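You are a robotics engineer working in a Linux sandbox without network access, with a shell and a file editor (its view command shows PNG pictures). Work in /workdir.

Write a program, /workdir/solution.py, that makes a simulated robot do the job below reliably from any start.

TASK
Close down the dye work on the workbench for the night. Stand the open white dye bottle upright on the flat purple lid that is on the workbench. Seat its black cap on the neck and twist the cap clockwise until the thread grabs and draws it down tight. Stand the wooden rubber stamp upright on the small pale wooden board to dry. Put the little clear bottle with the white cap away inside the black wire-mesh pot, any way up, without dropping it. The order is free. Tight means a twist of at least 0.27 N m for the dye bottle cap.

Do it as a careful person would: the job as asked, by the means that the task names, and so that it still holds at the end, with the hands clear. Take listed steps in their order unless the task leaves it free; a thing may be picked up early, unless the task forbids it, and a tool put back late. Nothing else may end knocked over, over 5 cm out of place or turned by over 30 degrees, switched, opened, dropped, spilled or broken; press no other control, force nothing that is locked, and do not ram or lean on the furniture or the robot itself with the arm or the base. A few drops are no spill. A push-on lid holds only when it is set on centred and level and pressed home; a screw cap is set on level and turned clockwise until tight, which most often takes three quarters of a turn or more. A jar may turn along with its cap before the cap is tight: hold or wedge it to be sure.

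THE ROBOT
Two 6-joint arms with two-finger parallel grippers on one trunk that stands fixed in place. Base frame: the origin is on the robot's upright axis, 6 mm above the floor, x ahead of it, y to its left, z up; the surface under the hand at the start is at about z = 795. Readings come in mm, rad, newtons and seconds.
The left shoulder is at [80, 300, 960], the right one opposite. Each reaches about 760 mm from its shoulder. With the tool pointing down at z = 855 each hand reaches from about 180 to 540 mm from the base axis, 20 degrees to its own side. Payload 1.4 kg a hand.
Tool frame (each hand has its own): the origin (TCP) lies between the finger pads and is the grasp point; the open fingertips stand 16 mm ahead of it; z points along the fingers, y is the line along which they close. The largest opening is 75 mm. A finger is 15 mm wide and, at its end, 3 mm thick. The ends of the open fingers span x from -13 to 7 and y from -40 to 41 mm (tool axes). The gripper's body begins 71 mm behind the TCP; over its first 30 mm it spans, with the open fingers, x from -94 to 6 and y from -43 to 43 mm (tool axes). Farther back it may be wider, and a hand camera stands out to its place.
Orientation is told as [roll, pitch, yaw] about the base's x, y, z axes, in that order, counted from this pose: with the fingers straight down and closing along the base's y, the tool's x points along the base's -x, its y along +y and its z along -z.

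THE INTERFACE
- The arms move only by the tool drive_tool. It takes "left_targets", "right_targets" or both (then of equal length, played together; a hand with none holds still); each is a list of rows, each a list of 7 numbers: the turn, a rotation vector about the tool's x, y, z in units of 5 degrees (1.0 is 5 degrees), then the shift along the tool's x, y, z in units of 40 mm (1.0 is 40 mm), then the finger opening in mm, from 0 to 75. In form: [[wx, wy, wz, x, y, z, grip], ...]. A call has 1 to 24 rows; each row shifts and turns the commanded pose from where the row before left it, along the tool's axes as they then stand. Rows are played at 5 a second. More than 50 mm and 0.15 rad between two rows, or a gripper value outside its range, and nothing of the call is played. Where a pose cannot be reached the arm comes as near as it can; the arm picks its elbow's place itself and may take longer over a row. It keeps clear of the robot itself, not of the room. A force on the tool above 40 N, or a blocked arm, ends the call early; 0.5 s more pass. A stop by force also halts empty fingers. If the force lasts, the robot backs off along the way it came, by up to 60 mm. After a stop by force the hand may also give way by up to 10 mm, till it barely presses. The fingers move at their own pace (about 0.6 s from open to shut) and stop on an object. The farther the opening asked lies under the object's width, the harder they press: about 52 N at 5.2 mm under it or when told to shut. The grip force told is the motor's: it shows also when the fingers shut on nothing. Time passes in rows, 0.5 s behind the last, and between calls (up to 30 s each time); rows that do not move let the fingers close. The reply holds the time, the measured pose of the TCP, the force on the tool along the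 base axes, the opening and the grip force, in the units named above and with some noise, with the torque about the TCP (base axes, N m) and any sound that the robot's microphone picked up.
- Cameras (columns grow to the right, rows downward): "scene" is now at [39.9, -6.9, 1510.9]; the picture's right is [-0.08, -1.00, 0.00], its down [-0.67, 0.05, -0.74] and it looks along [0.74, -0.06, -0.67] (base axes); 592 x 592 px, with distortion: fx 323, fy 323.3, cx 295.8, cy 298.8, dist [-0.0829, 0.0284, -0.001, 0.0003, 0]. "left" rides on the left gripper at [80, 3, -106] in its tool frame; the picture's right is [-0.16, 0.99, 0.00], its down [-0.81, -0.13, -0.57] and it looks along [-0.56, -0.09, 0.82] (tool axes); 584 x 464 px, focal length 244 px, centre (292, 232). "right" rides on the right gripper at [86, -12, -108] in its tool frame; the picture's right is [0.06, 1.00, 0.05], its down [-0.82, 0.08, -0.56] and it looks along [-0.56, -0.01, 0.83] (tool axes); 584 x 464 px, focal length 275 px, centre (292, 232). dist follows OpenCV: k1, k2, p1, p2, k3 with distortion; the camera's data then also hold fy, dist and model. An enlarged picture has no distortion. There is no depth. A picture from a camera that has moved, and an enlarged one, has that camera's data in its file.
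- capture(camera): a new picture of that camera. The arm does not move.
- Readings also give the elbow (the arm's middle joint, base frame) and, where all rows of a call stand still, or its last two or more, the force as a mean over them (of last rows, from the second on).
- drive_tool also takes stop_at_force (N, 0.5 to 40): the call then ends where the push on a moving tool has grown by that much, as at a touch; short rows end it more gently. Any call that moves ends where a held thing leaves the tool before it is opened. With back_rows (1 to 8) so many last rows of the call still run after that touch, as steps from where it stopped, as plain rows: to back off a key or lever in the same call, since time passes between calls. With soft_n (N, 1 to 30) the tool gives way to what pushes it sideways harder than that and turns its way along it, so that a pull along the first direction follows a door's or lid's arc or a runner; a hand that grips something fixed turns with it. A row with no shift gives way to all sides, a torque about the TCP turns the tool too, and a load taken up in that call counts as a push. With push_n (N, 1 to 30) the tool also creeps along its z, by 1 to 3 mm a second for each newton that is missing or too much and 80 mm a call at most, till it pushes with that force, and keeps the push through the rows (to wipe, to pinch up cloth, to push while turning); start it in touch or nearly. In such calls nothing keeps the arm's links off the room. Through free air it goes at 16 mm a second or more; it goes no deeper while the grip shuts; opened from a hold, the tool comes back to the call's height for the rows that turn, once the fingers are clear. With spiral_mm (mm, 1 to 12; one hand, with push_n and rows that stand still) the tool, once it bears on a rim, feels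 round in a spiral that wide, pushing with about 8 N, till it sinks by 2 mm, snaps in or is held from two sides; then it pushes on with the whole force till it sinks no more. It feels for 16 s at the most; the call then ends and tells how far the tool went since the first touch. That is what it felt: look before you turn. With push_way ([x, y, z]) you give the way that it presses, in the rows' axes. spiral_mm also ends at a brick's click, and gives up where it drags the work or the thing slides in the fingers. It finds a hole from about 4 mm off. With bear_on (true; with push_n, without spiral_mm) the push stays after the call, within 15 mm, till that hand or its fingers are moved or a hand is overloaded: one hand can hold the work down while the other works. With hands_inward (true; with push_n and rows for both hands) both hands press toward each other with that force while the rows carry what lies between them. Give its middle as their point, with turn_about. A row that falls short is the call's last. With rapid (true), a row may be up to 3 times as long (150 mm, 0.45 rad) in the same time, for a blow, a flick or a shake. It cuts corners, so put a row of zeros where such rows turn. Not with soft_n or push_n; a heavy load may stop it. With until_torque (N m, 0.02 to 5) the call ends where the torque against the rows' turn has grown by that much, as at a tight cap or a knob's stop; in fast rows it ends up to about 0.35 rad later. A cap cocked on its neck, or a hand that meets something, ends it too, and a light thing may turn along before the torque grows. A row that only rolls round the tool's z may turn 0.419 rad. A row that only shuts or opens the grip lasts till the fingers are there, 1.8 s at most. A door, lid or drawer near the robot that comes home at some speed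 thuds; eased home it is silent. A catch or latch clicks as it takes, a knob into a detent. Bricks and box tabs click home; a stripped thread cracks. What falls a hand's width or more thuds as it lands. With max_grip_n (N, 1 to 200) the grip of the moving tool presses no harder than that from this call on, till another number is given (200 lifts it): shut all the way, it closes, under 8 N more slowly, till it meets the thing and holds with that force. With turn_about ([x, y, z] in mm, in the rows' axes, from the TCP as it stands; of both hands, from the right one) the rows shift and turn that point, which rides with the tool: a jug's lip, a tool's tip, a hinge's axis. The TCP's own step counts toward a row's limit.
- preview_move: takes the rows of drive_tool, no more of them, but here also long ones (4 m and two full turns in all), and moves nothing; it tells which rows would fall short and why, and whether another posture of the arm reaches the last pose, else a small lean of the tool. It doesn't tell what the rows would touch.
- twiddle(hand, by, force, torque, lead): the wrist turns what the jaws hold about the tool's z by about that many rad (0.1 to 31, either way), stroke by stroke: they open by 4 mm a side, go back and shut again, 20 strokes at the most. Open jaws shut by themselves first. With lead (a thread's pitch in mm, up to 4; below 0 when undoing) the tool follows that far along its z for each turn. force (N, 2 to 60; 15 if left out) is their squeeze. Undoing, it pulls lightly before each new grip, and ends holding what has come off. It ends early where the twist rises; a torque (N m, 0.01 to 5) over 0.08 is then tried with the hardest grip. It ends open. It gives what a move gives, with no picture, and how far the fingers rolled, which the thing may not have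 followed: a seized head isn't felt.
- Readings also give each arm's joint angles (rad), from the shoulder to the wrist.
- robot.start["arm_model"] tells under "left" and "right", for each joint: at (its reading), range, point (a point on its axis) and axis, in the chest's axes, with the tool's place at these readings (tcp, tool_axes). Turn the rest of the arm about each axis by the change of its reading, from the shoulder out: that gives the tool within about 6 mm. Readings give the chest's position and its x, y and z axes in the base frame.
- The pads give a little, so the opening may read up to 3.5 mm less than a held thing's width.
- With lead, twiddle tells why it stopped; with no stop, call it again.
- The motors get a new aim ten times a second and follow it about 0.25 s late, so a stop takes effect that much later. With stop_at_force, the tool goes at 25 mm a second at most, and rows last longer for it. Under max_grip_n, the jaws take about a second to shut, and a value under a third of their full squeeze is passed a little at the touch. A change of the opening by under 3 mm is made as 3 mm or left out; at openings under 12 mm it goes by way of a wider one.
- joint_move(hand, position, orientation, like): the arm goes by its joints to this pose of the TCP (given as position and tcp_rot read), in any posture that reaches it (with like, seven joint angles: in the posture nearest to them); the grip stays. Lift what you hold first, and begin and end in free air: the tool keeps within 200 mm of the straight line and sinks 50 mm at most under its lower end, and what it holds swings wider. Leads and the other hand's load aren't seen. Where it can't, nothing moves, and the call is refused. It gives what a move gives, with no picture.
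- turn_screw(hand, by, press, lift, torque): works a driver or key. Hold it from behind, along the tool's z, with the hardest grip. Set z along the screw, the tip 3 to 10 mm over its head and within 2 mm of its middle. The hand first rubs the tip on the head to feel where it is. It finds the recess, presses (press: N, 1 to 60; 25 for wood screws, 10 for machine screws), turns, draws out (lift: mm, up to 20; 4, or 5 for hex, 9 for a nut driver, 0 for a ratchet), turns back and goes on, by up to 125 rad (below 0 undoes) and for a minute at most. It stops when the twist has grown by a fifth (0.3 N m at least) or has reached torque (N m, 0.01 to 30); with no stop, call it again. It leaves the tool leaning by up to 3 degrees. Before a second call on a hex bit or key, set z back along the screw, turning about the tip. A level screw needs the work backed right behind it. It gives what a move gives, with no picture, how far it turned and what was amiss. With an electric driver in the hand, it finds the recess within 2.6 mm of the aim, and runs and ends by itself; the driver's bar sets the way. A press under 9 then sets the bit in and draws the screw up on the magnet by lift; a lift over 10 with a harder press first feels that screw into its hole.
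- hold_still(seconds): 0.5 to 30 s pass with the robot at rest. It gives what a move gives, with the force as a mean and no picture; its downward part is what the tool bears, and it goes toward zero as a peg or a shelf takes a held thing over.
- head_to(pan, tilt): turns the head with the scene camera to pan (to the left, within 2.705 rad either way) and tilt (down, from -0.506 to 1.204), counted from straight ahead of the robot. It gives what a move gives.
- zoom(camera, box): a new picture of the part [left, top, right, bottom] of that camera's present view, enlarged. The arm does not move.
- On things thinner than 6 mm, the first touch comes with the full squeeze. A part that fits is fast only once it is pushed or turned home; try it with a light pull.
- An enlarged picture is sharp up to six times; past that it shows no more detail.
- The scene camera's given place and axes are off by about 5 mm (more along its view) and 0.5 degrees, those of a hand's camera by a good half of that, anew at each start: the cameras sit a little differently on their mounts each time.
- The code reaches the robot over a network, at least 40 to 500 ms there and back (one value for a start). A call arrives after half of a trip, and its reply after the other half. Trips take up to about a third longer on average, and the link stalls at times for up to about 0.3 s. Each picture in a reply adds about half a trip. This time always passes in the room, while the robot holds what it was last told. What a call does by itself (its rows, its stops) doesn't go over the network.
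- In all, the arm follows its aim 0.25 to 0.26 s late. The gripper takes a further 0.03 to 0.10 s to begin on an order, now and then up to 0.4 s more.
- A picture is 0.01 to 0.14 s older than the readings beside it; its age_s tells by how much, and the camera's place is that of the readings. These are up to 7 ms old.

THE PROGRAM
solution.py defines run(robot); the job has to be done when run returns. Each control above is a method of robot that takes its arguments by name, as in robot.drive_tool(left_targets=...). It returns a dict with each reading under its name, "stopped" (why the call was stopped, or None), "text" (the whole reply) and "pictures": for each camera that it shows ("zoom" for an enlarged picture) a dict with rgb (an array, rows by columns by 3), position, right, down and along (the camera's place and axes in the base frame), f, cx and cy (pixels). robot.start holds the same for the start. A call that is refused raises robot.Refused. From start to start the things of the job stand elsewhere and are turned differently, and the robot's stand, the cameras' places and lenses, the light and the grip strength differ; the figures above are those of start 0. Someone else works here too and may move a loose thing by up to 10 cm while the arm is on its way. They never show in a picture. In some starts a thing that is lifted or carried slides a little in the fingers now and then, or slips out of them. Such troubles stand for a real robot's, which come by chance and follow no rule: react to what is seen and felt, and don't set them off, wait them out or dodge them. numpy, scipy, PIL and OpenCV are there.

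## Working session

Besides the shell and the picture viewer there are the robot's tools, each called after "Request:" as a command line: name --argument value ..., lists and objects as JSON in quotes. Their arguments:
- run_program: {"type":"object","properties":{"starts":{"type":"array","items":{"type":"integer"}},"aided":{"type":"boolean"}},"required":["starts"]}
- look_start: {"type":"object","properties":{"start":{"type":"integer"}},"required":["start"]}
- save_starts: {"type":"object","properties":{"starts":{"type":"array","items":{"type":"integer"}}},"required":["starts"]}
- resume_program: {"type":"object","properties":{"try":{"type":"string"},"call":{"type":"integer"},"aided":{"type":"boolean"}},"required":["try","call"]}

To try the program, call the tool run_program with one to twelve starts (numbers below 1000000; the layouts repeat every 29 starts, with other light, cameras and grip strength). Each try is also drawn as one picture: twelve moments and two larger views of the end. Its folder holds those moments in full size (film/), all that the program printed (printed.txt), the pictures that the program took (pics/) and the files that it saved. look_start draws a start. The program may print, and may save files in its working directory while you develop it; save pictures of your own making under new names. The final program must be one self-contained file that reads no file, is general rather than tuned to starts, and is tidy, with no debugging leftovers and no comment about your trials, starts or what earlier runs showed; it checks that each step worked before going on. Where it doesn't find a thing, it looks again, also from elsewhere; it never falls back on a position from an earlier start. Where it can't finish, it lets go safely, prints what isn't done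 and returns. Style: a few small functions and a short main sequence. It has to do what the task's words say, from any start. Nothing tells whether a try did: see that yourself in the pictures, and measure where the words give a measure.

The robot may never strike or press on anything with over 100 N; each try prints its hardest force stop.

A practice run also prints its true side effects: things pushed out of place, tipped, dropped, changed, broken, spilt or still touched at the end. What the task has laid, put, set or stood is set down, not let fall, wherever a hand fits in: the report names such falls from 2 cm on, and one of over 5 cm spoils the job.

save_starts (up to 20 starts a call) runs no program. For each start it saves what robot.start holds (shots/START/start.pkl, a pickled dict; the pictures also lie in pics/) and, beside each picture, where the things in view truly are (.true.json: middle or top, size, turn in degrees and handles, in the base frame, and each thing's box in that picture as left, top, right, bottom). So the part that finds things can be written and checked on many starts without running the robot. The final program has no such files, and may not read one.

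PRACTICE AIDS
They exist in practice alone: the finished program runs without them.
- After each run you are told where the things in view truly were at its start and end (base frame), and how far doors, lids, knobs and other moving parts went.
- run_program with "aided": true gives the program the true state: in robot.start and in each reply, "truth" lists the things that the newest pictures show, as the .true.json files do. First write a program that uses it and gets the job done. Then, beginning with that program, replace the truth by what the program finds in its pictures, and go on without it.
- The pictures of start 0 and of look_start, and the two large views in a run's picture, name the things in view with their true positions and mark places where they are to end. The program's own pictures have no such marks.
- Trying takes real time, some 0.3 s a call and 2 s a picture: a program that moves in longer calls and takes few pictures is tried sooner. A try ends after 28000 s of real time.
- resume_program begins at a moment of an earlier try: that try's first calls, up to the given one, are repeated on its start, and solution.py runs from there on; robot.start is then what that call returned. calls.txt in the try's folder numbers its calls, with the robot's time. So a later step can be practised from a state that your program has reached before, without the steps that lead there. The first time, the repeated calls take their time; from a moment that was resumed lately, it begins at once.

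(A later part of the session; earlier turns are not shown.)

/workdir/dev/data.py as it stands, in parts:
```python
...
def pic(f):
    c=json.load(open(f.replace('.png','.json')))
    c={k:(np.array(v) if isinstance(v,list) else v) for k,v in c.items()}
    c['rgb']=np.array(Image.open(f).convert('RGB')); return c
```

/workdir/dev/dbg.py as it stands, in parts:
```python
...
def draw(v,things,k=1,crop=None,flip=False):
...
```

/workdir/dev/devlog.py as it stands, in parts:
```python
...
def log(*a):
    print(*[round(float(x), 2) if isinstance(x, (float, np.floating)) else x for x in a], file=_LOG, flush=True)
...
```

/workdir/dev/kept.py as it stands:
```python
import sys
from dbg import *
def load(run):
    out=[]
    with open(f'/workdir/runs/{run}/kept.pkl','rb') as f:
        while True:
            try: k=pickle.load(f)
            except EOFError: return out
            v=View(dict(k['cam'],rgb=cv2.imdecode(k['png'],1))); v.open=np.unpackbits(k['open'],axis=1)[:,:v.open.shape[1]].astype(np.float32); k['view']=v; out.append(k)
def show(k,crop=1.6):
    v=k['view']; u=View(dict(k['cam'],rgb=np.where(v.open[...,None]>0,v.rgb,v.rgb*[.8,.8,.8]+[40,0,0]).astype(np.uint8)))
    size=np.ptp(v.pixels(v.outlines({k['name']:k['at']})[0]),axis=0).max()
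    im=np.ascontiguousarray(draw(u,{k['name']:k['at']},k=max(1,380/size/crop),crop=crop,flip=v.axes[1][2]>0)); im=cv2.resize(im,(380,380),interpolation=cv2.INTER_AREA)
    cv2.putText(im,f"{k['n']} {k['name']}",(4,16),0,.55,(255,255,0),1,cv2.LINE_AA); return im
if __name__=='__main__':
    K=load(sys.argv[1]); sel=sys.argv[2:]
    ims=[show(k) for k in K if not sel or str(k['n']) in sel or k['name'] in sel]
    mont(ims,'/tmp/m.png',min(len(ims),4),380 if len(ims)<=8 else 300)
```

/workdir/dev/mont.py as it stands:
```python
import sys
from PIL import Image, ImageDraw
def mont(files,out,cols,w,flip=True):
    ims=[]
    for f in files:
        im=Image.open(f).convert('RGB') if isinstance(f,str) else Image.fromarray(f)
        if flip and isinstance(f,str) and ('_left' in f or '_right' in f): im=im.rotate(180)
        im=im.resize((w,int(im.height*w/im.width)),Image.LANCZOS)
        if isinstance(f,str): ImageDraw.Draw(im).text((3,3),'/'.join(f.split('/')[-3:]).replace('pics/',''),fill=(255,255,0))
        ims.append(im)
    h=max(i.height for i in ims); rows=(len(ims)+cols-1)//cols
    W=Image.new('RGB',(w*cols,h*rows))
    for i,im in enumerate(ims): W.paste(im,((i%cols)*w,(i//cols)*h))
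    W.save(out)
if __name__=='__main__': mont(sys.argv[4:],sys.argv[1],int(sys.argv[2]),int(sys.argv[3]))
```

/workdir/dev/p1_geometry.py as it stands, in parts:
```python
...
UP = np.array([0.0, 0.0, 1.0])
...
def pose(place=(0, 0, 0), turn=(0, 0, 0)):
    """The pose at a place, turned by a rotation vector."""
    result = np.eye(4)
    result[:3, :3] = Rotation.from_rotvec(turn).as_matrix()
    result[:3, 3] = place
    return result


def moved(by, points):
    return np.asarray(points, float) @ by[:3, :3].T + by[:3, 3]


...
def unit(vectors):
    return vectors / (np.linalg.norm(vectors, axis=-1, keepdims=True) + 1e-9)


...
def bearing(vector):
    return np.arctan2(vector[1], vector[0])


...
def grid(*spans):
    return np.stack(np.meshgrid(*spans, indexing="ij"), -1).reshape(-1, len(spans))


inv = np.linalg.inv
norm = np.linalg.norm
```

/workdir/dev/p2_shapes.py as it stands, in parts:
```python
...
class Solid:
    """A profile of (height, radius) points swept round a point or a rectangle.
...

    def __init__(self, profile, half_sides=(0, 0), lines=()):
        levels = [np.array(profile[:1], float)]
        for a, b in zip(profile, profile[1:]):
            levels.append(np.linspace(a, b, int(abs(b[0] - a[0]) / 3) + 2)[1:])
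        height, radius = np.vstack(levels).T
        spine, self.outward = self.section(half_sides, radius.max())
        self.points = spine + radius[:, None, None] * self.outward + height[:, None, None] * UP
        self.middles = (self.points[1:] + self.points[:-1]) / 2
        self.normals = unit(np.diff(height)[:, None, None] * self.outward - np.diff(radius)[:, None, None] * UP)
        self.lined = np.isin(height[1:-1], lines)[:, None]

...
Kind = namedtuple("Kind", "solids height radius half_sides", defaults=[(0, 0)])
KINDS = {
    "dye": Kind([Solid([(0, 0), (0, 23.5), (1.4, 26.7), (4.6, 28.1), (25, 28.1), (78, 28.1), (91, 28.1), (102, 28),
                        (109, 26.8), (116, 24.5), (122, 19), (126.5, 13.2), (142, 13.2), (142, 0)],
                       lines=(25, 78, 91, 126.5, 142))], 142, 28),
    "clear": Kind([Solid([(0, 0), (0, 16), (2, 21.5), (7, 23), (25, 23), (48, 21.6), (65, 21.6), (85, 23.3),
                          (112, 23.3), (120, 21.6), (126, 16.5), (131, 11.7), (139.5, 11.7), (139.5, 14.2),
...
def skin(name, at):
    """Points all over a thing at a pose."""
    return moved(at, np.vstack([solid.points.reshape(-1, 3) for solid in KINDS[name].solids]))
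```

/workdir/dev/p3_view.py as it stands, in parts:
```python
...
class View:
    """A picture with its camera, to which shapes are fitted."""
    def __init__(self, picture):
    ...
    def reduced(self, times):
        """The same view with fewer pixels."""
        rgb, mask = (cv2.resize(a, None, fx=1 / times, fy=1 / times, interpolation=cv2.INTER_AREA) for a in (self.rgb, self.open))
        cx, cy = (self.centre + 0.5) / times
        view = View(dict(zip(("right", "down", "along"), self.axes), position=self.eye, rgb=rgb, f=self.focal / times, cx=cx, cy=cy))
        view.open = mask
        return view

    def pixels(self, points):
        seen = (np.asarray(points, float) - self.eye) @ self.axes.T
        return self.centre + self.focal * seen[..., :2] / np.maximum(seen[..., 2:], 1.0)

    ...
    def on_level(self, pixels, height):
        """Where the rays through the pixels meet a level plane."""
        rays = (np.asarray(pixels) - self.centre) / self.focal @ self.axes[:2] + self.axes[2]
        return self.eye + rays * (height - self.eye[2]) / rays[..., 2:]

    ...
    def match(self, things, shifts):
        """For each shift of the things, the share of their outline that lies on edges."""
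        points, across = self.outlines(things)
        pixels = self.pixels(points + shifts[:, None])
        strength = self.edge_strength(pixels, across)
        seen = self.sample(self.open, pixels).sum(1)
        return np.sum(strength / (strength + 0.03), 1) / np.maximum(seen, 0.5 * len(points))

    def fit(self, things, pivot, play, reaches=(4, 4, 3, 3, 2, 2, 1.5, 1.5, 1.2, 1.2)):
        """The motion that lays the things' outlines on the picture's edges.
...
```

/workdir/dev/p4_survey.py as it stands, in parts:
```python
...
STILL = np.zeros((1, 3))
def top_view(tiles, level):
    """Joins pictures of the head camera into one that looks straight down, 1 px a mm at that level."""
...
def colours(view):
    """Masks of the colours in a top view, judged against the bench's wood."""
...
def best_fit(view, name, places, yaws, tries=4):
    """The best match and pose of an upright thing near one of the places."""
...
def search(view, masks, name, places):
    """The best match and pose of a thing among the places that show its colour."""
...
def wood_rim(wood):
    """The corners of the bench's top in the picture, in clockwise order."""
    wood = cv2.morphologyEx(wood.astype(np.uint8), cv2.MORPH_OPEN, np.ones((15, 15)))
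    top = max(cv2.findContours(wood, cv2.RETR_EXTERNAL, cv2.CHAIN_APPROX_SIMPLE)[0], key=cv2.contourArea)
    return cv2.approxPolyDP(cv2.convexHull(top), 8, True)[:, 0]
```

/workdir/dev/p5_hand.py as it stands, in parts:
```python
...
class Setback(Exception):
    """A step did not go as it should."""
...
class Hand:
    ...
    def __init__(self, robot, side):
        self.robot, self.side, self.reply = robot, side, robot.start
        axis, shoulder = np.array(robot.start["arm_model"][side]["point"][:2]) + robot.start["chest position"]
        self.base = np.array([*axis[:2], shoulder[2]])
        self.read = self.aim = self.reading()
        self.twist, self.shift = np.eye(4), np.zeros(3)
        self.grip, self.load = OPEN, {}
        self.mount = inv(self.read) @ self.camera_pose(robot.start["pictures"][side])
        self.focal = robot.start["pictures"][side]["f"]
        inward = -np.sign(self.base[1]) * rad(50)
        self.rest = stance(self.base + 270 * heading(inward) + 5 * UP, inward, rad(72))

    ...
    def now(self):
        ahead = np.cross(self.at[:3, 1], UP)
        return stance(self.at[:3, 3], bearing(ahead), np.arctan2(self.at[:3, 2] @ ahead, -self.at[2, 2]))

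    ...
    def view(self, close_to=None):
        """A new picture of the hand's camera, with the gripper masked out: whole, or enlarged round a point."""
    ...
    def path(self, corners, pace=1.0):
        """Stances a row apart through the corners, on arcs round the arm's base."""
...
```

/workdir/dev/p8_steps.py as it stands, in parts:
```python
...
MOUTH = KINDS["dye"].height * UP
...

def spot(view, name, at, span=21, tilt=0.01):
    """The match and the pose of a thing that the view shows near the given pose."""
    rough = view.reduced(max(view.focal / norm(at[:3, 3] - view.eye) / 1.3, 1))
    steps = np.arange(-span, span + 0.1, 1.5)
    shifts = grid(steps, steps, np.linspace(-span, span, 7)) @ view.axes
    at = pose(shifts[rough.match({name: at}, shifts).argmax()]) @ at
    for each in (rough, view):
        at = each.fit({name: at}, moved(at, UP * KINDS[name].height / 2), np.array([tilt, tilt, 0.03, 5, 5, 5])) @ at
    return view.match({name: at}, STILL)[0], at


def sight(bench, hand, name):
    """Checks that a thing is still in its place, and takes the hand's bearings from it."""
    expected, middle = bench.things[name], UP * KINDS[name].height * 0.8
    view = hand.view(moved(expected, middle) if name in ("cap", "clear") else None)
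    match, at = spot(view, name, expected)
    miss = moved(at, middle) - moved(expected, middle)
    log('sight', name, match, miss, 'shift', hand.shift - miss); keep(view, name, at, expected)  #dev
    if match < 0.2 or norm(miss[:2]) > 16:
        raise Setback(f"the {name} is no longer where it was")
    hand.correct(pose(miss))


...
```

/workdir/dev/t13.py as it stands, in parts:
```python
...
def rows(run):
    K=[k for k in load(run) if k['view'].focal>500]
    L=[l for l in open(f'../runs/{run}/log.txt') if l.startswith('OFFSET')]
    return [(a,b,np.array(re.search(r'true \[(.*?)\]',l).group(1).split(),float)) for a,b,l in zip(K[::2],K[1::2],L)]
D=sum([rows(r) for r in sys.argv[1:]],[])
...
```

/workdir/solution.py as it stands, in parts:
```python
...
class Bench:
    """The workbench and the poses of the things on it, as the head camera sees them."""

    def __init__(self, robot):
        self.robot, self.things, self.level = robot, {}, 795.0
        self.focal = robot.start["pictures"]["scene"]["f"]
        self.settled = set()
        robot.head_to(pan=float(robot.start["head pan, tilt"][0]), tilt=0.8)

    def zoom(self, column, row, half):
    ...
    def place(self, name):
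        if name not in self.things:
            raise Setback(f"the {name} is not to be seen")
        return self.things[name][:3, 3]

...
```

```bash
cd /workdir/dev; python3 - <<'E'
import re
s=open('p2_shapes.py').read()
s=s.replace('''def __init__(self, profile, half_sides=(0, 0), lines=()):''','''def __init__(self, profile, half_sides=(0, 0), lines=(), step=3):''').replace("abs(b[0] - a[0]) / 3)","abs(b[0] - a[0]) / step)")
s=s.replace('''KINDS = {
    "dye": Kind([Solid([(0, 0), (0, 23.5), (1.4, 26.7), (4.6, 28.1), (25, 28.1), (78, 28.1), (91, 28.1), (102, 28),
                        (109, 26.8), (116, 24.5), (122, 19), (126.5, 13.2), (142, 13.2), (142, 0)],
                       lines=(25, 78, 91, 126.5, 142))], 142, 28),
''','''NECK = [(102, 28), (109, 26.8), (116, 24.5), (122, 19), (126.5, 13.2), (142, 13.2), (142, 0)]
KINDS = {
    "dye": Kind([Solid([(0, 0), (0, 23.5), (1.4, 26.7), (4.6, 28.1), (25, 28.1), (78, 28.1), (91, 28.1), *NECK],
                       lines=(25, 78, 91, 126.5, 142))], 142, 28),
    "neck": Kind([Solid(NECK, lines=(126.5, 142), step=0.7)], 142, 28),
''')
open('p2_shapes.py','w').write(s)
s=open('p3_view.py').read()
s=s.replace("view.open = mask\n","view.open = cv2.erode(mask, np.ones((3, 3)))\n")
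open('p3_view.py','w').write(s)
s=open('p8_steps.py').read()
old=s[s.index("def spot("):s.index("def sight(")]
new='''def spot(view, name, at, span=21, tilt=0.01):
    """The match and the pose of a thing that the view shows near the given pose."""
    rough = view.reduced(max(view.focal / norm(skin(name, at).mean(0) - view.eye) / 1.3, 1))
    steps = np.arange(-span, span + 0.1, 1.5)
    shifts = grid(steps, steps, np.linspace(-span, span, 7)) @ view.axes
    at = pose(shifts[rough.match({name: at}, shifts).argmax()]) @ at
    for each in (rough, view):
        at = each.fit({name: at}, skin(name, at).mean(0), np.array([tilt, tilt, 0.03, 5, 5, 5])) @ at
    return view.match({name: at}, STILL)[0], at


'''
open('p8_steps.py','w').write(s.replace(old,new))
E
cat > t18.py <<'E'
from kept import *
from p8_steps import spot, STILL, MOUTH
import glob, re
rng=np.random.default_rng(0)
for f in sorted(glob.glob('/workdir/runs/%s*/kept.pkl'%sys.argv[1])):
    run=f.split('/')[3]; lines=[l for l in open(f.replace('kept.pkl','log.txt')) for _ in range(2 if l.startswith('OFFSET') else 1) if l.startswith(('sight','displ','OFFSET','stands'))]
    K=[(l,k) for l,k in zip(lines,load(run)) if l.startswith('OFFSET')]
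    for (l,a),(_,b) in zip(K[::2],K[1::2]):
        if 'true [' not in l: continue
        true=np.array(re.search(r'true \[(.*?)\]',l).group(1).split(),float)
        v=b['view']; ax=np.array([unit(v.axes[0]*[1,1,0]),unit(v.axes[2]*[1,1,0]),UP]); out=[]
        for t in range(2):
            m,at=spot(v,'neck',pose(rng.uniform(-8,8,3)*t)@b['expected'],18,.03); out+=[round(m,2),(ax@(a['at'][:3,3]-moved(at,MOUTH)-true)).round(1)]
        print(run,a['n'],'z',true[2],'old',l.split()[1:3],(ax@(a['at'][:3,3]-moved(b['at'],MOUTH)-true)).round(1),'new',*out)
E
python3 t18.py 019; python3 t18.py 020
```

```text
019_start1 130 z -13.5 old ['0.85', '0.46'] [  33.6  112.1 -129. ] new 0.75 [  33.4  115.  -128.3] 0.75 [  33.4  115.3 -128.2]
019_start1 158 z 2.5 old ['0.86', '0.53'] [-11.3 -22.3 -17.2] new 0.25 [-24.8 -36.8 -12.5] 0.52 [-11.4 -31.4 -13.8]
019_start1 160 z 11.5 old ['0.85', '0.53'] [-47.  -31.1  -9.2] new 0.64 [-46.9 -29.6  -9.6] 0.64 [-46.9 -29.6  -9.6]
019_start1 162 z 2.5 old ['0.72', '0.44'] [-11.7  22.1  11.8] new 0.6 [-12.3  24.7  10.8] 0.59 [-12.3  24.5  10.9]
019_start1 164 z 18.5 old ['0.88', '0.64'] [  5.3   7.3 -15.4] new 0.6 [  4.7   9.6 -16. ] 0.6 [  4.7   9.5 -16. ]
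019_start1 166 z 4.5 old ['0.8', '0.48'] [ 4.  -8.7 13.5] new 0.68 [ 3.7 -7.3 13. ] 0.68 [ 3.7 -7.3 13. ]
019_start1 168 z 6.5 old ['0.81', '0.55'] [-6.4 -9.8 -2.9] new 0.68 [-6.4 -9.3 -3. ] 0.68 [-6.4 -9.3 -3. ]
019_start1 170 z 0.5 old ['0.75', '0.45'] [ -7.7 -12.4   6.1] new 0.69 [ -7.9 -11.5   5.8] 0.69 [ -7.9 -11.5   5.8]
019_start1 172 z 0.5 old ['0.69', '0.43'] [-10.9  -5.3   0.2] new 0.68 [-11.   -4.7   0.1] 0.68 [-11.   -4.7   0.1]
019_start1 174 z 5.5 old ['0.76', '0.54'] [-9.1 -2.8 -4.6] new 0.65 [-9.3 -1.8 -4.8] 0.65 [-9.3 -1.8 -4.8]
020_start13 143 z 19.5 old ['0.76', '0.58'] [-0.3 -2.2  0.3] new 0.61 [-0.4 -0.5 -0.4] 0.61 [-0.4 -0.5 -0.4]
020_start13 151 z 5.5 old ['0.71', '0.57'] [ 0.8 -1.6  0.2] new 0.65 [ 0.7 -0.1 -0.3] 0.65 [ 0.7 -0.1 -0.3]
020_start13 160 z 4.5 old ['0.69', '0.56'] [ 0.6 -1.8  1. ] new 0.63 [ 0.5 -0.5  0.6] 0.63 [ 0.5 -0.5  0.6]
020_start13 170 z 0.5 old ['0.72', '0.39'] [ 0.2 -1.5 -0.4] new 0.69 [ 0.1 -1.2 -0.4] 0.69 [ 0.1 -1.2 -0.4]
020_start13 179 z 6.5 old ['0.69', '0.61'] [ 0.  -2.3  0.7] new 0.66 [-0.  -1.   0.3] 0.66 [-0.  -1.   0.3]
020_start13 193 z -8.5 old ['0.75', '0.46'] [ 0.3 -1.3 -0.4] new 0.67 [ 0.1 -0.3 -0.4] 0.67 [ 0.1 -0.4 -0.4]
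020_start13 199 z -9.5 old ['0.76', '0.45'] [ 0.4 -1.5  0. ] new 0.6 [ 0.1 -0.4 -0.2] 0.39 [-1.9 -5.7  0.5]
020_start13 208 z -10.5 old ['0.74', '0.47'] [ 0.3 -2.   0.3] new 0.63 [ 0.1 -0.8  0.2] 0.63 [ 0.1 -0.8  0.2]
020_start13 219 z -10.5 old ['0.64', '0.4'] [ 0.1  7.1 -6.1] new 0.35 [-4.4 -0.5 -2.6] 0.41 [-2.  13.8 -7.1]
020_start13 231 z -11.5 old ['0.65', '0.47'] [ 1.5  6.1 -4.9] new 0.47 [ 3.9 17.3 -6.6] 0.48 [ 3.9 17.4 -6.6]
020_start15 173 z 16.5 old ['0.56', '0.62'] [ 1.4  9.4 -1.8] new 0.65 [ 1.3 10.9 -2.2] 0.65 [ 1.3 10.8 -2.2]
020_start15 182 z 6.5 old ['0.84', '0.59'] [ 0.1 -1.8 -0.1] new 0.63 [ 0.  -0.3 -0.4] 0.63 [ 0.  -0.3 -0.4]
020_start15 191 z -0.5 old ['0.84', '0.13'] [ -3.8   4.5 -14.8] new 0.68 [ 0.3  0.1 -1. ] 0.68 [ 0.3  0.1 -1. ]
```

```bash
cd /workdir/dev; cat > t12.py <<'E'
from kept import *
from p8_steps import spot
K=load(sys.argv[1]); ims=[]
for a,b in zip(K,K[1:]):
    if a['n']==b['n'] and str(a['n']) in sys.argv[2:]:
        ims.append(np.ascontiguousarray(draw(a['view'],{'cap':a['at'],b['name']:b['at']},flip=True))); cv2.putText(ims[-1],str(a['n']),(4,20),0,.7,(255,255,0),1,cv2.LINE_AA)
mont(ims,'/tmp/m.png',min(len(ims),3),430)
E
python3 t12.py 020_start13 199 208 219 231; grep -A1 -E "^  #(19[89]|20[0-9]|21[0-9]) " ../runs/020_start13/log.txt | grep -v "^--" | grep -v miss | sed 's/  */ /g' | cut -c1-170
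```

```text
 #198 t313.6 r n3 [ 560.5 -231.5 949.1] [ 2.4 -47.5 57.6] F [-5.6 0.8 -1.5] T [-0.04, -0.03, -0.02] g 59.9 0.0 
 #199 zoom right cap[563, -228, 941] y-27.0 t0
OFFSET 0.76 0.45 [-1. -1.2 -9.5] true [ 0. 0. -9.5] yaw 59.88 corr [ 0.2 -2.4 0.5]
 #200 t315.3 r n3 [ 560.5 -233.9 949.5] [ 2.4 -47.4 57.6] F [-6.2 1.8 -1.2] T [-0.06, -0.03, -0.07] g 59.9 0.1 
 #201 t317.5 r n4 [ 560.1 -234.2 949. ] [ 2.8 -47.3 57.6] F [1.9 0.2 1.2] T [0.05, 0.02, 0.01] g 32.2 37.9 {'max_grip_n': 42} 
 #202 t318.3 r n1 [ 560.7 -234.1 948.4] [ 3. -47.8 57.6] F [ 6.1 -1.5 7.7] T [-0.39, 0.18, -0.02] g 32.2 37.7 
 #203 t322.1 r n16 [ 558.1 -229.4 946. ] [ 3.5 -48.4 -7.7] F [-4.2 -0.2 1.3] T [-0.13, 0.19, 0.09] g 32.2 37.9 {'until_torque': 0.5} 
 #204 t322.9 r n1 [ 558. -228.9 946.5] [ 3.4 -48.4 -7.3] F [2.7 1.8 1.6] T [-0.14, 0.29, -0.08] g 32.2 37.5 
 #205 t324.6 r n4 [ 558.2 -228.8 946.9] [ 3.4 -48.5 -7.4] F [3.2 1.2 0.5] T [0.01, 0.04, 0.04] g 60.2 0.0 {'max_grip_n': 200} 
 #206 t327.8 r n13 [ 558.1 -233.9 947.8] [ 2.4 -47.8 57. ] F [-5. 1.7 -2.5] T [-0.08, -0.03, -0.04] g 60.2 0.0 
 #207 t329.0 r n3 [ 561.3 -233.6 947.3] [ 2.3 -47.8 58. ] F [-7.6 2.5 -2. ] T [-0.03, -0.04, -0.04] g 60.2 0.0 
 #208 zoom right cap[563, -228, 940] y-91.0 t0
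OFFSET 0.74 0.47 [ -1.1 -1.7 -10.2] true [ 0. 0. -10.5] yaw 60.16 corr [-0.4 -0.7 -0. ]
 #209 t330.6 r n3 [ 560.8 -236.1 947.1] [ 2.2 -47.7 58. ] F [-1.6 0.9 -0.1] T [-0.07, 0.01, -0.06] g 60.2 0.0 
 #210 t331.9 r n3 [ 558.4 -235.9 947.7] [ 3.1 -47.3 57.3] F [-3.5 0.9 -1. ] T [-0.02, -0.04, -0.01] g 60.2 0.0 
 #211 t333.1 r n3 [ 558.6 -235.4 948.6] [ 3.2 -47.6 57.3] F [0.9 0. 0.1] T [-0.06, 0.05, -0.05] g 60.2 0.0 
 #212 t335.3 r n4 [ 559.8 -235.3 949. ] [ 3. -47.9 57.6] F [-1.1 0.6 0.6] T [0.05, 0.07, -0.02] g 31.6 36.6 {'max_grip_n': 42} 
 #213 t336.1 r n1 [ 559.9 -234.9 948.7] [ 2.7 -48.2 57.7] F [ 6.3 -0.1 3.5] T [-0.16, 0.25, 0.03] g 31.6 36.3 
 #214 t339.9 r n16 [ 556.2 -230.8 946.2] [ 3.6 -48.4 -7.7] F [-3.6 -1.1 -0.4] T [-0.05, 0.09, 0.12] g 31.6 36.4 {'until_torque': 0.5} 
 #215 t340.8 r n1 [ 556.2 -231. 946.5] [ 3.6 -48.5 -7.4] F [3.8 1.3 2.1] T [-0.09, 0.26, -0.03] g 31.6 36.4 
 #216 t342.4 r n4 [ 555. -231. 944.5] [ 3.5 -48.2 -7.3] F [3.2 0.6 1. ] T [-0.03, -0.01, -0.01] g 59.6 0.1 {'max_grip_n': 200} 
 #217 t345.6 r n13 [ 557.9 -233.8 948. ] [ 1.9 -48.1 57.6] F [-7.7 2.2 -2.6] T [-0.05, -0.01, -0.05] g 59.6 0.0 
 #218 t346.8 r n3 [ 560.6 -235.1 944.6] [ 2.8 -47.7 57.3] F [-6. 1.4 -0.8] T [-0.01, -0.01, 0.01] g 59.6 0.0 
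 #219 zoom right dye[561, -230, 872] y144.0 t0 cap[561, -230, 940] y-156.0 t0
OFFSET 0.64 0.4 [ 3. 6.4 -16.6] true [ 0. 0. -10.5] yaw 59.86 corr [-3.7 -5.8 4.5]
```

View /tmp/m.png

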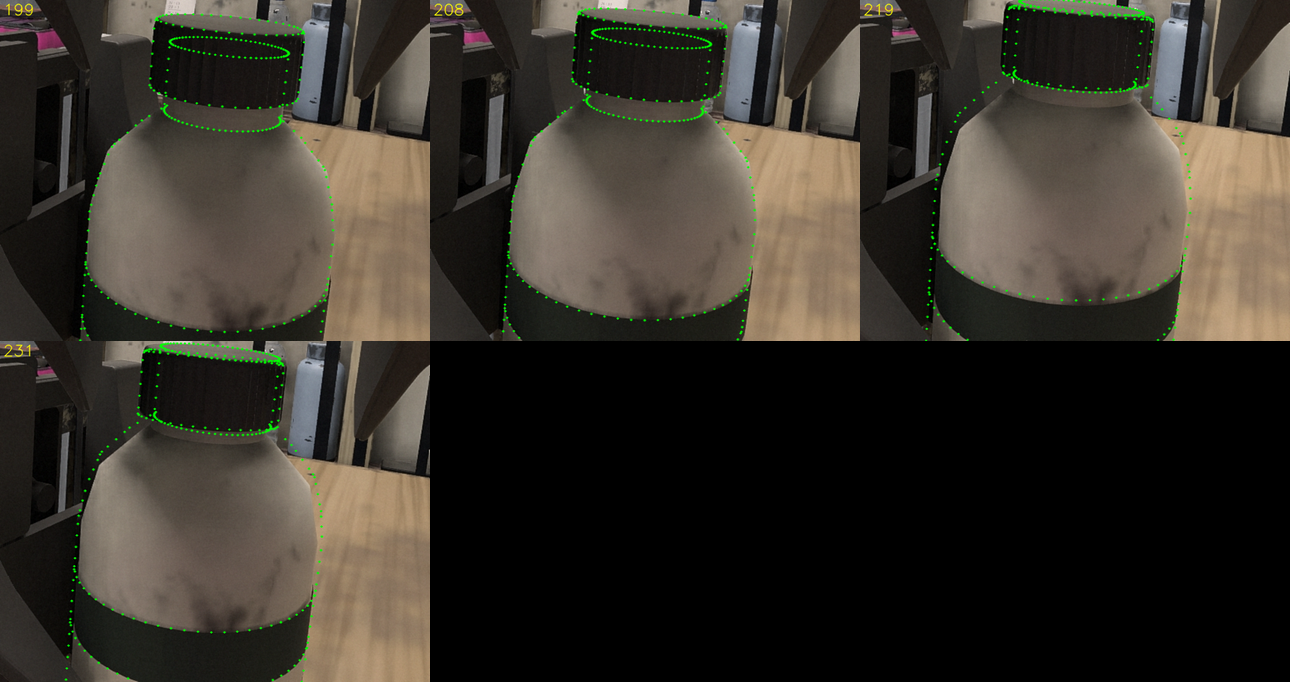

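```bash
cd /workdir/dev; sed -i 's/view.open = cv2.erode(mask, np.ones((3, 3)))/view.open = cv2.erode(mask, np.ones((5, 5)))/' p3_view.py; python3 t18.py 020 | cut -d' ' -f1-4,11- | tail -9; grep -E -B3 -A3 "^TORQUE" ../runs/020_start13/log.txt | grep -v miss | sed 's/  */ /g' | cut -c1-190; ls ../runs/020_start13/ ../runs/020_start13/pics | head -30 | tr '\n' ' '; cat data.py
```

```text
020_start13 179 z 6.5 -2.3  0.7] new 0.66 [-0.  -1.   0.3] 0.66 [-0.  -1.   0.3]
020_start13 193 z -8.5 -0.4] new 0.67 [ 0.1 -0.4 -0.4] 0.67 [ 0.1 -0.4 -0.4]
020_start13 199 z -9.5  0. ] new 0.6 [ 0.1 -0.4 -0.2] 0.6 [ 0.1 -0.4 -0.2]
020_start13 208 z -10.5   0.3] new 0.63 [ 0.1 -0.7  0.2] 0.63 [ 0.1 -0.8  0.2]
020_start13 219 z -10.5 7.1 -6.1] new 0.62 [-0.1  2.9 -2. ] 0.62 [-0.1  2.9 -2. ]
020_start13 231 z -11.5 6.1 -4.9] new 0.42 [ 4.  17.8 -6. ] 0.66 [ 0.4  1.4 -1.6]
020_start15 173 z 16.5 9.4 -1.8] new 0.65 [ 1.3 10.9 -2.2] 0.65 [ 1.3 10.9 -2.2]
020_start15 182 z 6.5 -0.1] new 0.63 [ 0.  -0.3 -0.4] 0.63 [ 0.  -0.3 -0.4]
020_start15 191 z -0.5  4.5 -14.8] new 0.68 [ 0.3  0.1 -1. ] 0.68 [ 0.3  0.1 -1. ]
 #235 t372.6 r n1 [ 557.3 -233.3 946.9] [ 2.7 -48. 57.3] F [ 4. -2. 4.7] T [-0.21, 0.19, 0.08] g 31.9 37.1 
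 #236 t375.5 r n16 [ 555.5 -232.5 946.2] [ 2.1 -48.8 41.5] F [-4.1 -0.5 0. ] T [0.09, 0.07, 0.03] g 31.9 37.2 {'until_torque': 0.5} ['stopped in row 6 (right hand): the torque grew by the am
 #237 t377.7 r n8 [ 554. -230.7 946.4] [ 1.9 -48.6 35.1] F [ 2.8 -1.7 2.5] T [-0.09, 0.11, 0.64] g 31.9 37.5 
TORQUE [-0.1 0.1 0.6] [0.15, 0.26, -0.62]
 #238 t378.6 r n1 [ 553.8 -230.3 946.4] [ 1.7 -48.7 35.9] F [-2.3 -1.8 1. ] T [0.01, 0.11, 0.32] g 31.9 37.3 
 #239 t380.2 r n4 [ 553.6 -230.2 946.4] [ 2.4 -48.7 34.9] F [-3. 0.5 -0.7] T [0.03, -0.04, 0.08] g 63.8 0.0 {'max_grip_n': 200} 
 #240 t382.6 r n9 [ 504.5 -270.9 1004.1] [ 1.9 -48.4 34.4] F [3.2 0.2 1.3] T [-0.03, -0.04, -0.04] g 63.8 0.1 
../runs/020_start13/: calls.txt cp_over.pkl cp_s0.pkl cp_s1.pkl cp_s2.pkl cp_s3.pkl cp_spot.pkl film film.png kept.pkl log.txt pics printed.txt solution.py  ../runs/020_start13/pics: 000_left.json 000_left.png 000_right.json 000_right.png 000_scene.json 000_scene.png 005_zoom.json 005_zoom.png 006_zoom.json 006_zoom.png 007_zoom.json 007_zoom.png 010_left.json import json,glob,os,pickle,numpy as np
from PIL import Image
NAMES={'small bottle':'clear','pen pot':'pot','dye bottle':'dye','roller box lid':'lid','dye bottle cap':'cap','rubber stamp':'stamp','test board':'board'}
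def layout(s):
    seen={}
    for d in glob.glob('/workdir/shots/*'):
        if int(os.path.basename(d))%29==s%29:
            for f in glob.glob(d+'/pics/*.true.json'):
                for t in json.load(open(f))['things']:
                    if t['name'] in NAMES: seen[NAMES[t['name']]]=(np.array([*t['centre'][:2],t['foot_top_z'][0]]),np.radians(t['yaw']))
    if s%29==22: seen['dye']=(np.array([249.,-663,807]),0)
    return seen
def pic(f):
    c=json.load(open(f.replace('.png','.json')))
    c={k:(np.array(v) if isinstance(v,list) else v) for k,v in c.items()}
    c['rgb']=np.array(Image.open(f).convert('RGB')); return c
```

```bash
cd /workdir/dev; cat > p6_bench.py <<'E'
from p5_hand import *  #dev


# --------------------------------------------------------------------- bench

# The match above which a thing counts as seen. Things come before those that may stand on them.
SURE = {"lid": 0.58, "board": 0.54, "pot": 0.52, "stamp": 0.42, "dye": 0.42, "clear": 0.33, "cap": 0.62}

# What each thing belongs on, how far above that one's foot, and how far off its middle it may be.
Goal = namedtuple("Goal", "onto height slack")
GOALS = {"stamp": Goal("board", 9, 14), "clear": Goal("pot", 4, 40), "cap": Goal("dye", 131, 15),
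         "dye": Goal("lid", 20, 20)}


class Bench:
    """The workbench and the poses of the things on it, as the head camera sees them."""

    def __init__(self, robot):
        self.robot, self.things, self.level, self.tight = robot, {}, 795.0, False
        self.focal = robot.start["pictures"]["scene"]["f"]
        robot.head_to(pan=float(robot.start["head pan, tilt"][0]), tilt=0.8)

    def zoom(self, column, row, half):
        box = np.clip([column - half, row - half, column + half, row + half], 0, 592).astype(int).tolist()
        return View(self.robot.zoom(camera="scene", box=box)["pictures"]["zoom"])

    def close_up(self, name):
        seen = self.head.axes @ (self.place(name) + KINDS[name].height / 2 * UP - self.head.eye)
        return self.zoom(*np.clip(296 + self.focal * seen[:2] / seen[2], 60, 532), 60)

    def survey(self):
        """Finds all things anew with the head camera."""
        half = min(0.3 * self.focal, 104)
        tiles = [self.zoom(296 + 1.8 * k * half, 296, half) for k in (0, -1, 1)]
        self.head, view = tiles[0], top_view(tiles, self.level)
        masks, before, self.things = colours(view), self.things, {}
        if not before:
            self.find_top(view, masks)
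        for name in SURE:
            self.find(view, masks, name, before.get(name))
        log('survey', *[f'{n}{a[:3, 3] - self.level * UP}' for n, a in self.things.items()])  #dev

    def find_top(self, view, masks):
        """Finds the places on the bench within reach, its height and its front edge."""
        rim = wood_rim(masks["wood"])
        inside = cv2.fillConvexPoly(np.zeros_like(view.open), rim, 1)
        places = view.on_level(2.0 * np.argwhere(inside[::2, ::2])[:, ::-1], self.level)
        self.places = places[np.hypot(places[:, 0] - 60, np.abs(places[:, 1]) - 300) < 830]
        fits = {name: search(view, masks, name, self.places) for name in SURE}
        self.level = np.median([at[2, 3] for name, (match, at) in fits.items() if match > SURE[name]] or self.level)
        self.places[:, 2], corners = self.level, view.on_level(rim, self.level)
        sides = np.cross(np.roll(corners, -1, 0) - corners, UP)
        front = np.argmax(sides @ -view.axes[1])
        self.edge, self.inward = corners[front], unit(sides[front])
        log('level', self.level, self.edge, self.inward * 100)  #dev

    def find(self, view, masks, name, before=None):
        """Seeks a thing on the free places. Where it stood before, it may be partly covered by now."""
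        places = self.places[self.gap_to_things(self.places, GOALS.get(name, ())[:1]) > 10]
        places[:, 2] = self.ground(name, places)
        match, at = search(view, masks, name, places)
        log('  find', name, match)  #dev
        if match < SURE[name] and before is not None:
            near = before[:3, 3] + grid(np.arange(-20, 21, 2), np.arange(-20, 21, 2), [0])
            match, at = best_fit(view, name, near, [bearing(before[:3, 0])])
            log('refind', name, match)  #dev
            match /= 0.7
        if match > SURE[name]:
            middle = KINDS[name].height / 2 * UP
            at[:3, 3] = view.on_level(view.pixels(moved(at, middle)), self.ground(name, at[:3, 3]) + middle[2]) - middle
            self.things[name] = at

    def ground(self, name, places):
        """The height at which a thing would stand at each place."""
        goal = GOALS.get(name)
        if not goal or goal.onto not in self.things:
            return self.level
        return np.where(self.gap_beside(goal.onto, places) < 0, self.place(goal.onto)[2] + goal.height, self.level)

    def place(self, name):
        if name not in self.things:
            raise Setback(f"the {name} is not to be seen")
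        return self.things[name][:3, 3]

    def in_place(self, name):
        onto, _, slack = GOALS[name]
        return {name, onto} <= self.things.keys() and norm((self.place(name) - self.place(onto))[:2]) < slack

    def gap_to_top(self, points):
        return np.maximum(points[..., 2] - self.level, (self.edge - points) @ self.inward)

    def gap_beside(self, name, points):
        beyond = np.abs(moved(inv(self.things[name]), points)[..., :2]) - KINDS[name].half_sides
        return norm(np.maximum(beyond, 0), axis=-1) - KINDS[name].radius

    def gap_to_things(self, points, but):
        gap = np.full(points.shape[:-1], np.inf)
        for name in self.things.keys() - but:
            above = points[..., 2] - self.place(name)[2] - KINDS[name].height
            gap = np.minimum(gap, np.maximum(self.gap_beside(name, points), above))
        return gap
E
cat > t19.py <<'E'
# replay all surveys of runs
import sys,glob,builtins,time,re
from dbg import *
builtins.log=lambda *a: OUT.append(' '.join(str(round(x,2) if isinstance(x,(float,np.floating)) else x) for x in a))
from p6_bench import *
np.set_printoptions(precision=0,suppress=True)
def triples(run):
    fs=sorted(glob.glob(f'/workdir/runs/{run}/pics/*_zoom.png')); out=[]
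    fs=[f for f in fs if json.load(open(f[:-3]+'json'))['position'][2]>1400]
    n=[int(os.path.basename(f)[:-9]) for f in fs]
    return [fs[i:i+3] for i in range(len(fs)-2) if n[i+2]==n[i]+2]
class R:
    def __init__(s,run): s.start={'pictures':{'scene':pic(f'/workdir/runs/{run}/pics/000_scene.png')},'head pan, tilt':[0,0]}; s.q=sum(triples(run),[])
    def head_to(s,**k): pass
    def zoom(s,**k): return {'pictures':{'zoom':pic(s.q.pop(0))}}
if __name__=='__main__':
  for run in sys.argv[1:]:
    r=R(run); b=Bench(r); print(run)
    while r.q:
        OUT=builtins.OUT=[]; t=time.time(); b.survey(); print(round(time.time()-t,1),re.sub(' +',' ',' '.join(OUT).replace('  find','')).replace('.]',']').replace('. ',' ').replace('[ ','['),[n for n in GOALS if b.in_place(n)])
E
python3 t19.py 020_start13 020_start2 020_start15 020_start1
```

```text
020_start13
8.4 level 801.12 [23 -736 801] [74 -67 0] lid 0.78 board 0.77 pot 0.73 stamp 0.56 dye 0.76 clear 0.6 cap 0.89 survey lid[503 -370 0] board[655 -325 0] pot[236 -744 0] stamp[590 -174 0] dye[464 -566 0] clear[680 -210 0] cap[345 -527 0] []
4.7  lid 0.78 board 0.45 refind board 0.7 pot 0.72 stamp 0.71 dye 0.76 clear 0.6 cap 0.89 survey lid[503 -370 0] board[655 -325 0] pot[236 -744 0] stamp[657 -323 9] dye[464 -566 0] clear[680 -210 0] cap[345 -527 0] ['stamp']
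4.8  lid 0.78 board 0.45 refind board 0.7 pot 0.67 stamp 0.71 dye 0.76 clear 0.49 cap 0.89 survey lid[503 -370 0] board[655 -325 0] pot[235 -744 0] stamp[658 -323 9] dye[464 -566 0] clear[233 -744 4] cap[345 -527 0] ['stamp', 'clear']
4.6  lid 0.78 board 0.45 refind board 0.51 pot 0.67 stamp 0.69 dye 0.57 clear 0.49 cap 0.91 survey lid[503 -370 0] board[655 -325 0] pot[235 -744 0] stamp[657 -323 9] dye[551 -236 0] clear[233 -744 4] cap[549 -235 131] ['stamp', 'clear', 'cap']
4.6  lid 0.54 refind lid 0.73 board 0.45 refind board 0.7 pot 0.67 stamp 0.72 dye 0.6 clear 0.49 cap 0.46 refind cap 0.27 survey lid[503 -370 0] board[655 -325 0] pot[236 -744 0] stamp[657 -323 9] dye[506 -366 20] clear[233 -744 4] ['stamp', 'clear', 'dye']
020_start2
7.4 level 803.04 [450 -596 803] [100 -7 0] lid 0.75 board 0.76 pot 0.78 stamp 0.53 dye 0.75 clear 0.6 cap 0.88 survey lid[679 -52 0] board[656 97 0] pot[534 -357 0] stamp[604 217 0] dye[597 -219 0] clear[683 336 0] cap[665 -170 0] []
4.4  lid 0.75 board 0.39 refind board 0.69 pot 0.78 stamp 0.52 dye 0.75 clear 0.6 cap 0.88 survey lid[679 -52 0] board[657 97 0] pot[533 -357 0] stamp[658 104 9] dye[597 -219 0] clear[683 336 0] cap[665 -170 0] ['stamp']
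4.2  lid 0.75 board 0.37 refind board 0.68 pot 0.66 stamp 0.53 dye 0.75 clear 0.51 cap 0.88 survey lid[679 -52 0] board[657 97 0] pot[533 -357 0] stamp[658 104 9] dye[597 -219 0] clear[538 -357 4] cap[665 -170 0] ['stamp', 'clear']
020_start15
8.3 level 802.74 [525 -536 803] [100 5 -0] lid 0.81 board 0.7 pot 0.61 stamp 0.64 dye 0.8 clear 0.6 cap 0.9 survey lid[591 114 0] board[707 233 0] pot[720 -205 0] stamp[683 327 0] dye[616 -168 0] clear[657 422 0] cap[698 -32 0] []
4.5  lid 0.81 board 0.41 refind board 0.63 pot 0.61 stamp 0.67 dye 0.8 clear 0.59 cap 0.9 survey lid[591 114 0] board[707 233 0] pot[720 -205 0] stamp[711 229 9] dye[616 -168 0] clear[657 422 0] cap[698 -32 0] ['stamp']
020_start1
6.7 level 801.48 [508 -563 801] [100 4 -0] lid 0.77 board 0.77 pot 0.76 stamp 0.57 dye 0.76 clear 0.53 cap 0.9 survey lid[666 12 0] board[685 328 0] pot[592 -287 0] stamp[561 247 0] dye[628 -177 0] clear[552 346 0] cap[698 -106 0] []
3.8  lid 0.77 board 0.37 refind board 0.68 pot 0.75 stamp 0.62 dye 0.76 clear 0.53 cap 0.9 survey lid[665 12 0] board[685 328 0] pot[591 -287 0] stamp[692 326 9] dye[628 -177 0] clear[552 345 0] cap[698 -106 0] ['stamp']
```

```bash
cd /workdir/dev; cat > t20.py <<'E'
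from t19 import *
import t19
t19.OUT=[]
r=R('020_start13'); T=triples('020_start13'); r.q=T[0]+T[-1]; b=Bench(r); b.survey(); b.survey()
v=top_view([View(pic(f)) for f in T[-1]],b.level); m=colours(v)
c=v.pixels(b.place('dye')+100*UP).astype(int); sl=np.s_[c[1]-130:c[1]+130,c[0]-130:c[0]+130]
at=pose(b.place('dye')+131*UP); print(best_fit(v,'cap',at[:3,3]+grid(np.arange(-10,11,2),np.arange(-10,11,2),[0]),[0])[0])
mont([v.rgb[sl].clip(0,255).astype(np.uint8),(np.dstack([m['dark'],m['white'],m['purple']])[sl]*255).astype(np.uint8)],'/tmp/m.png',2,400)
E
python3 t20.py
```

```text
0.775659822469743
```

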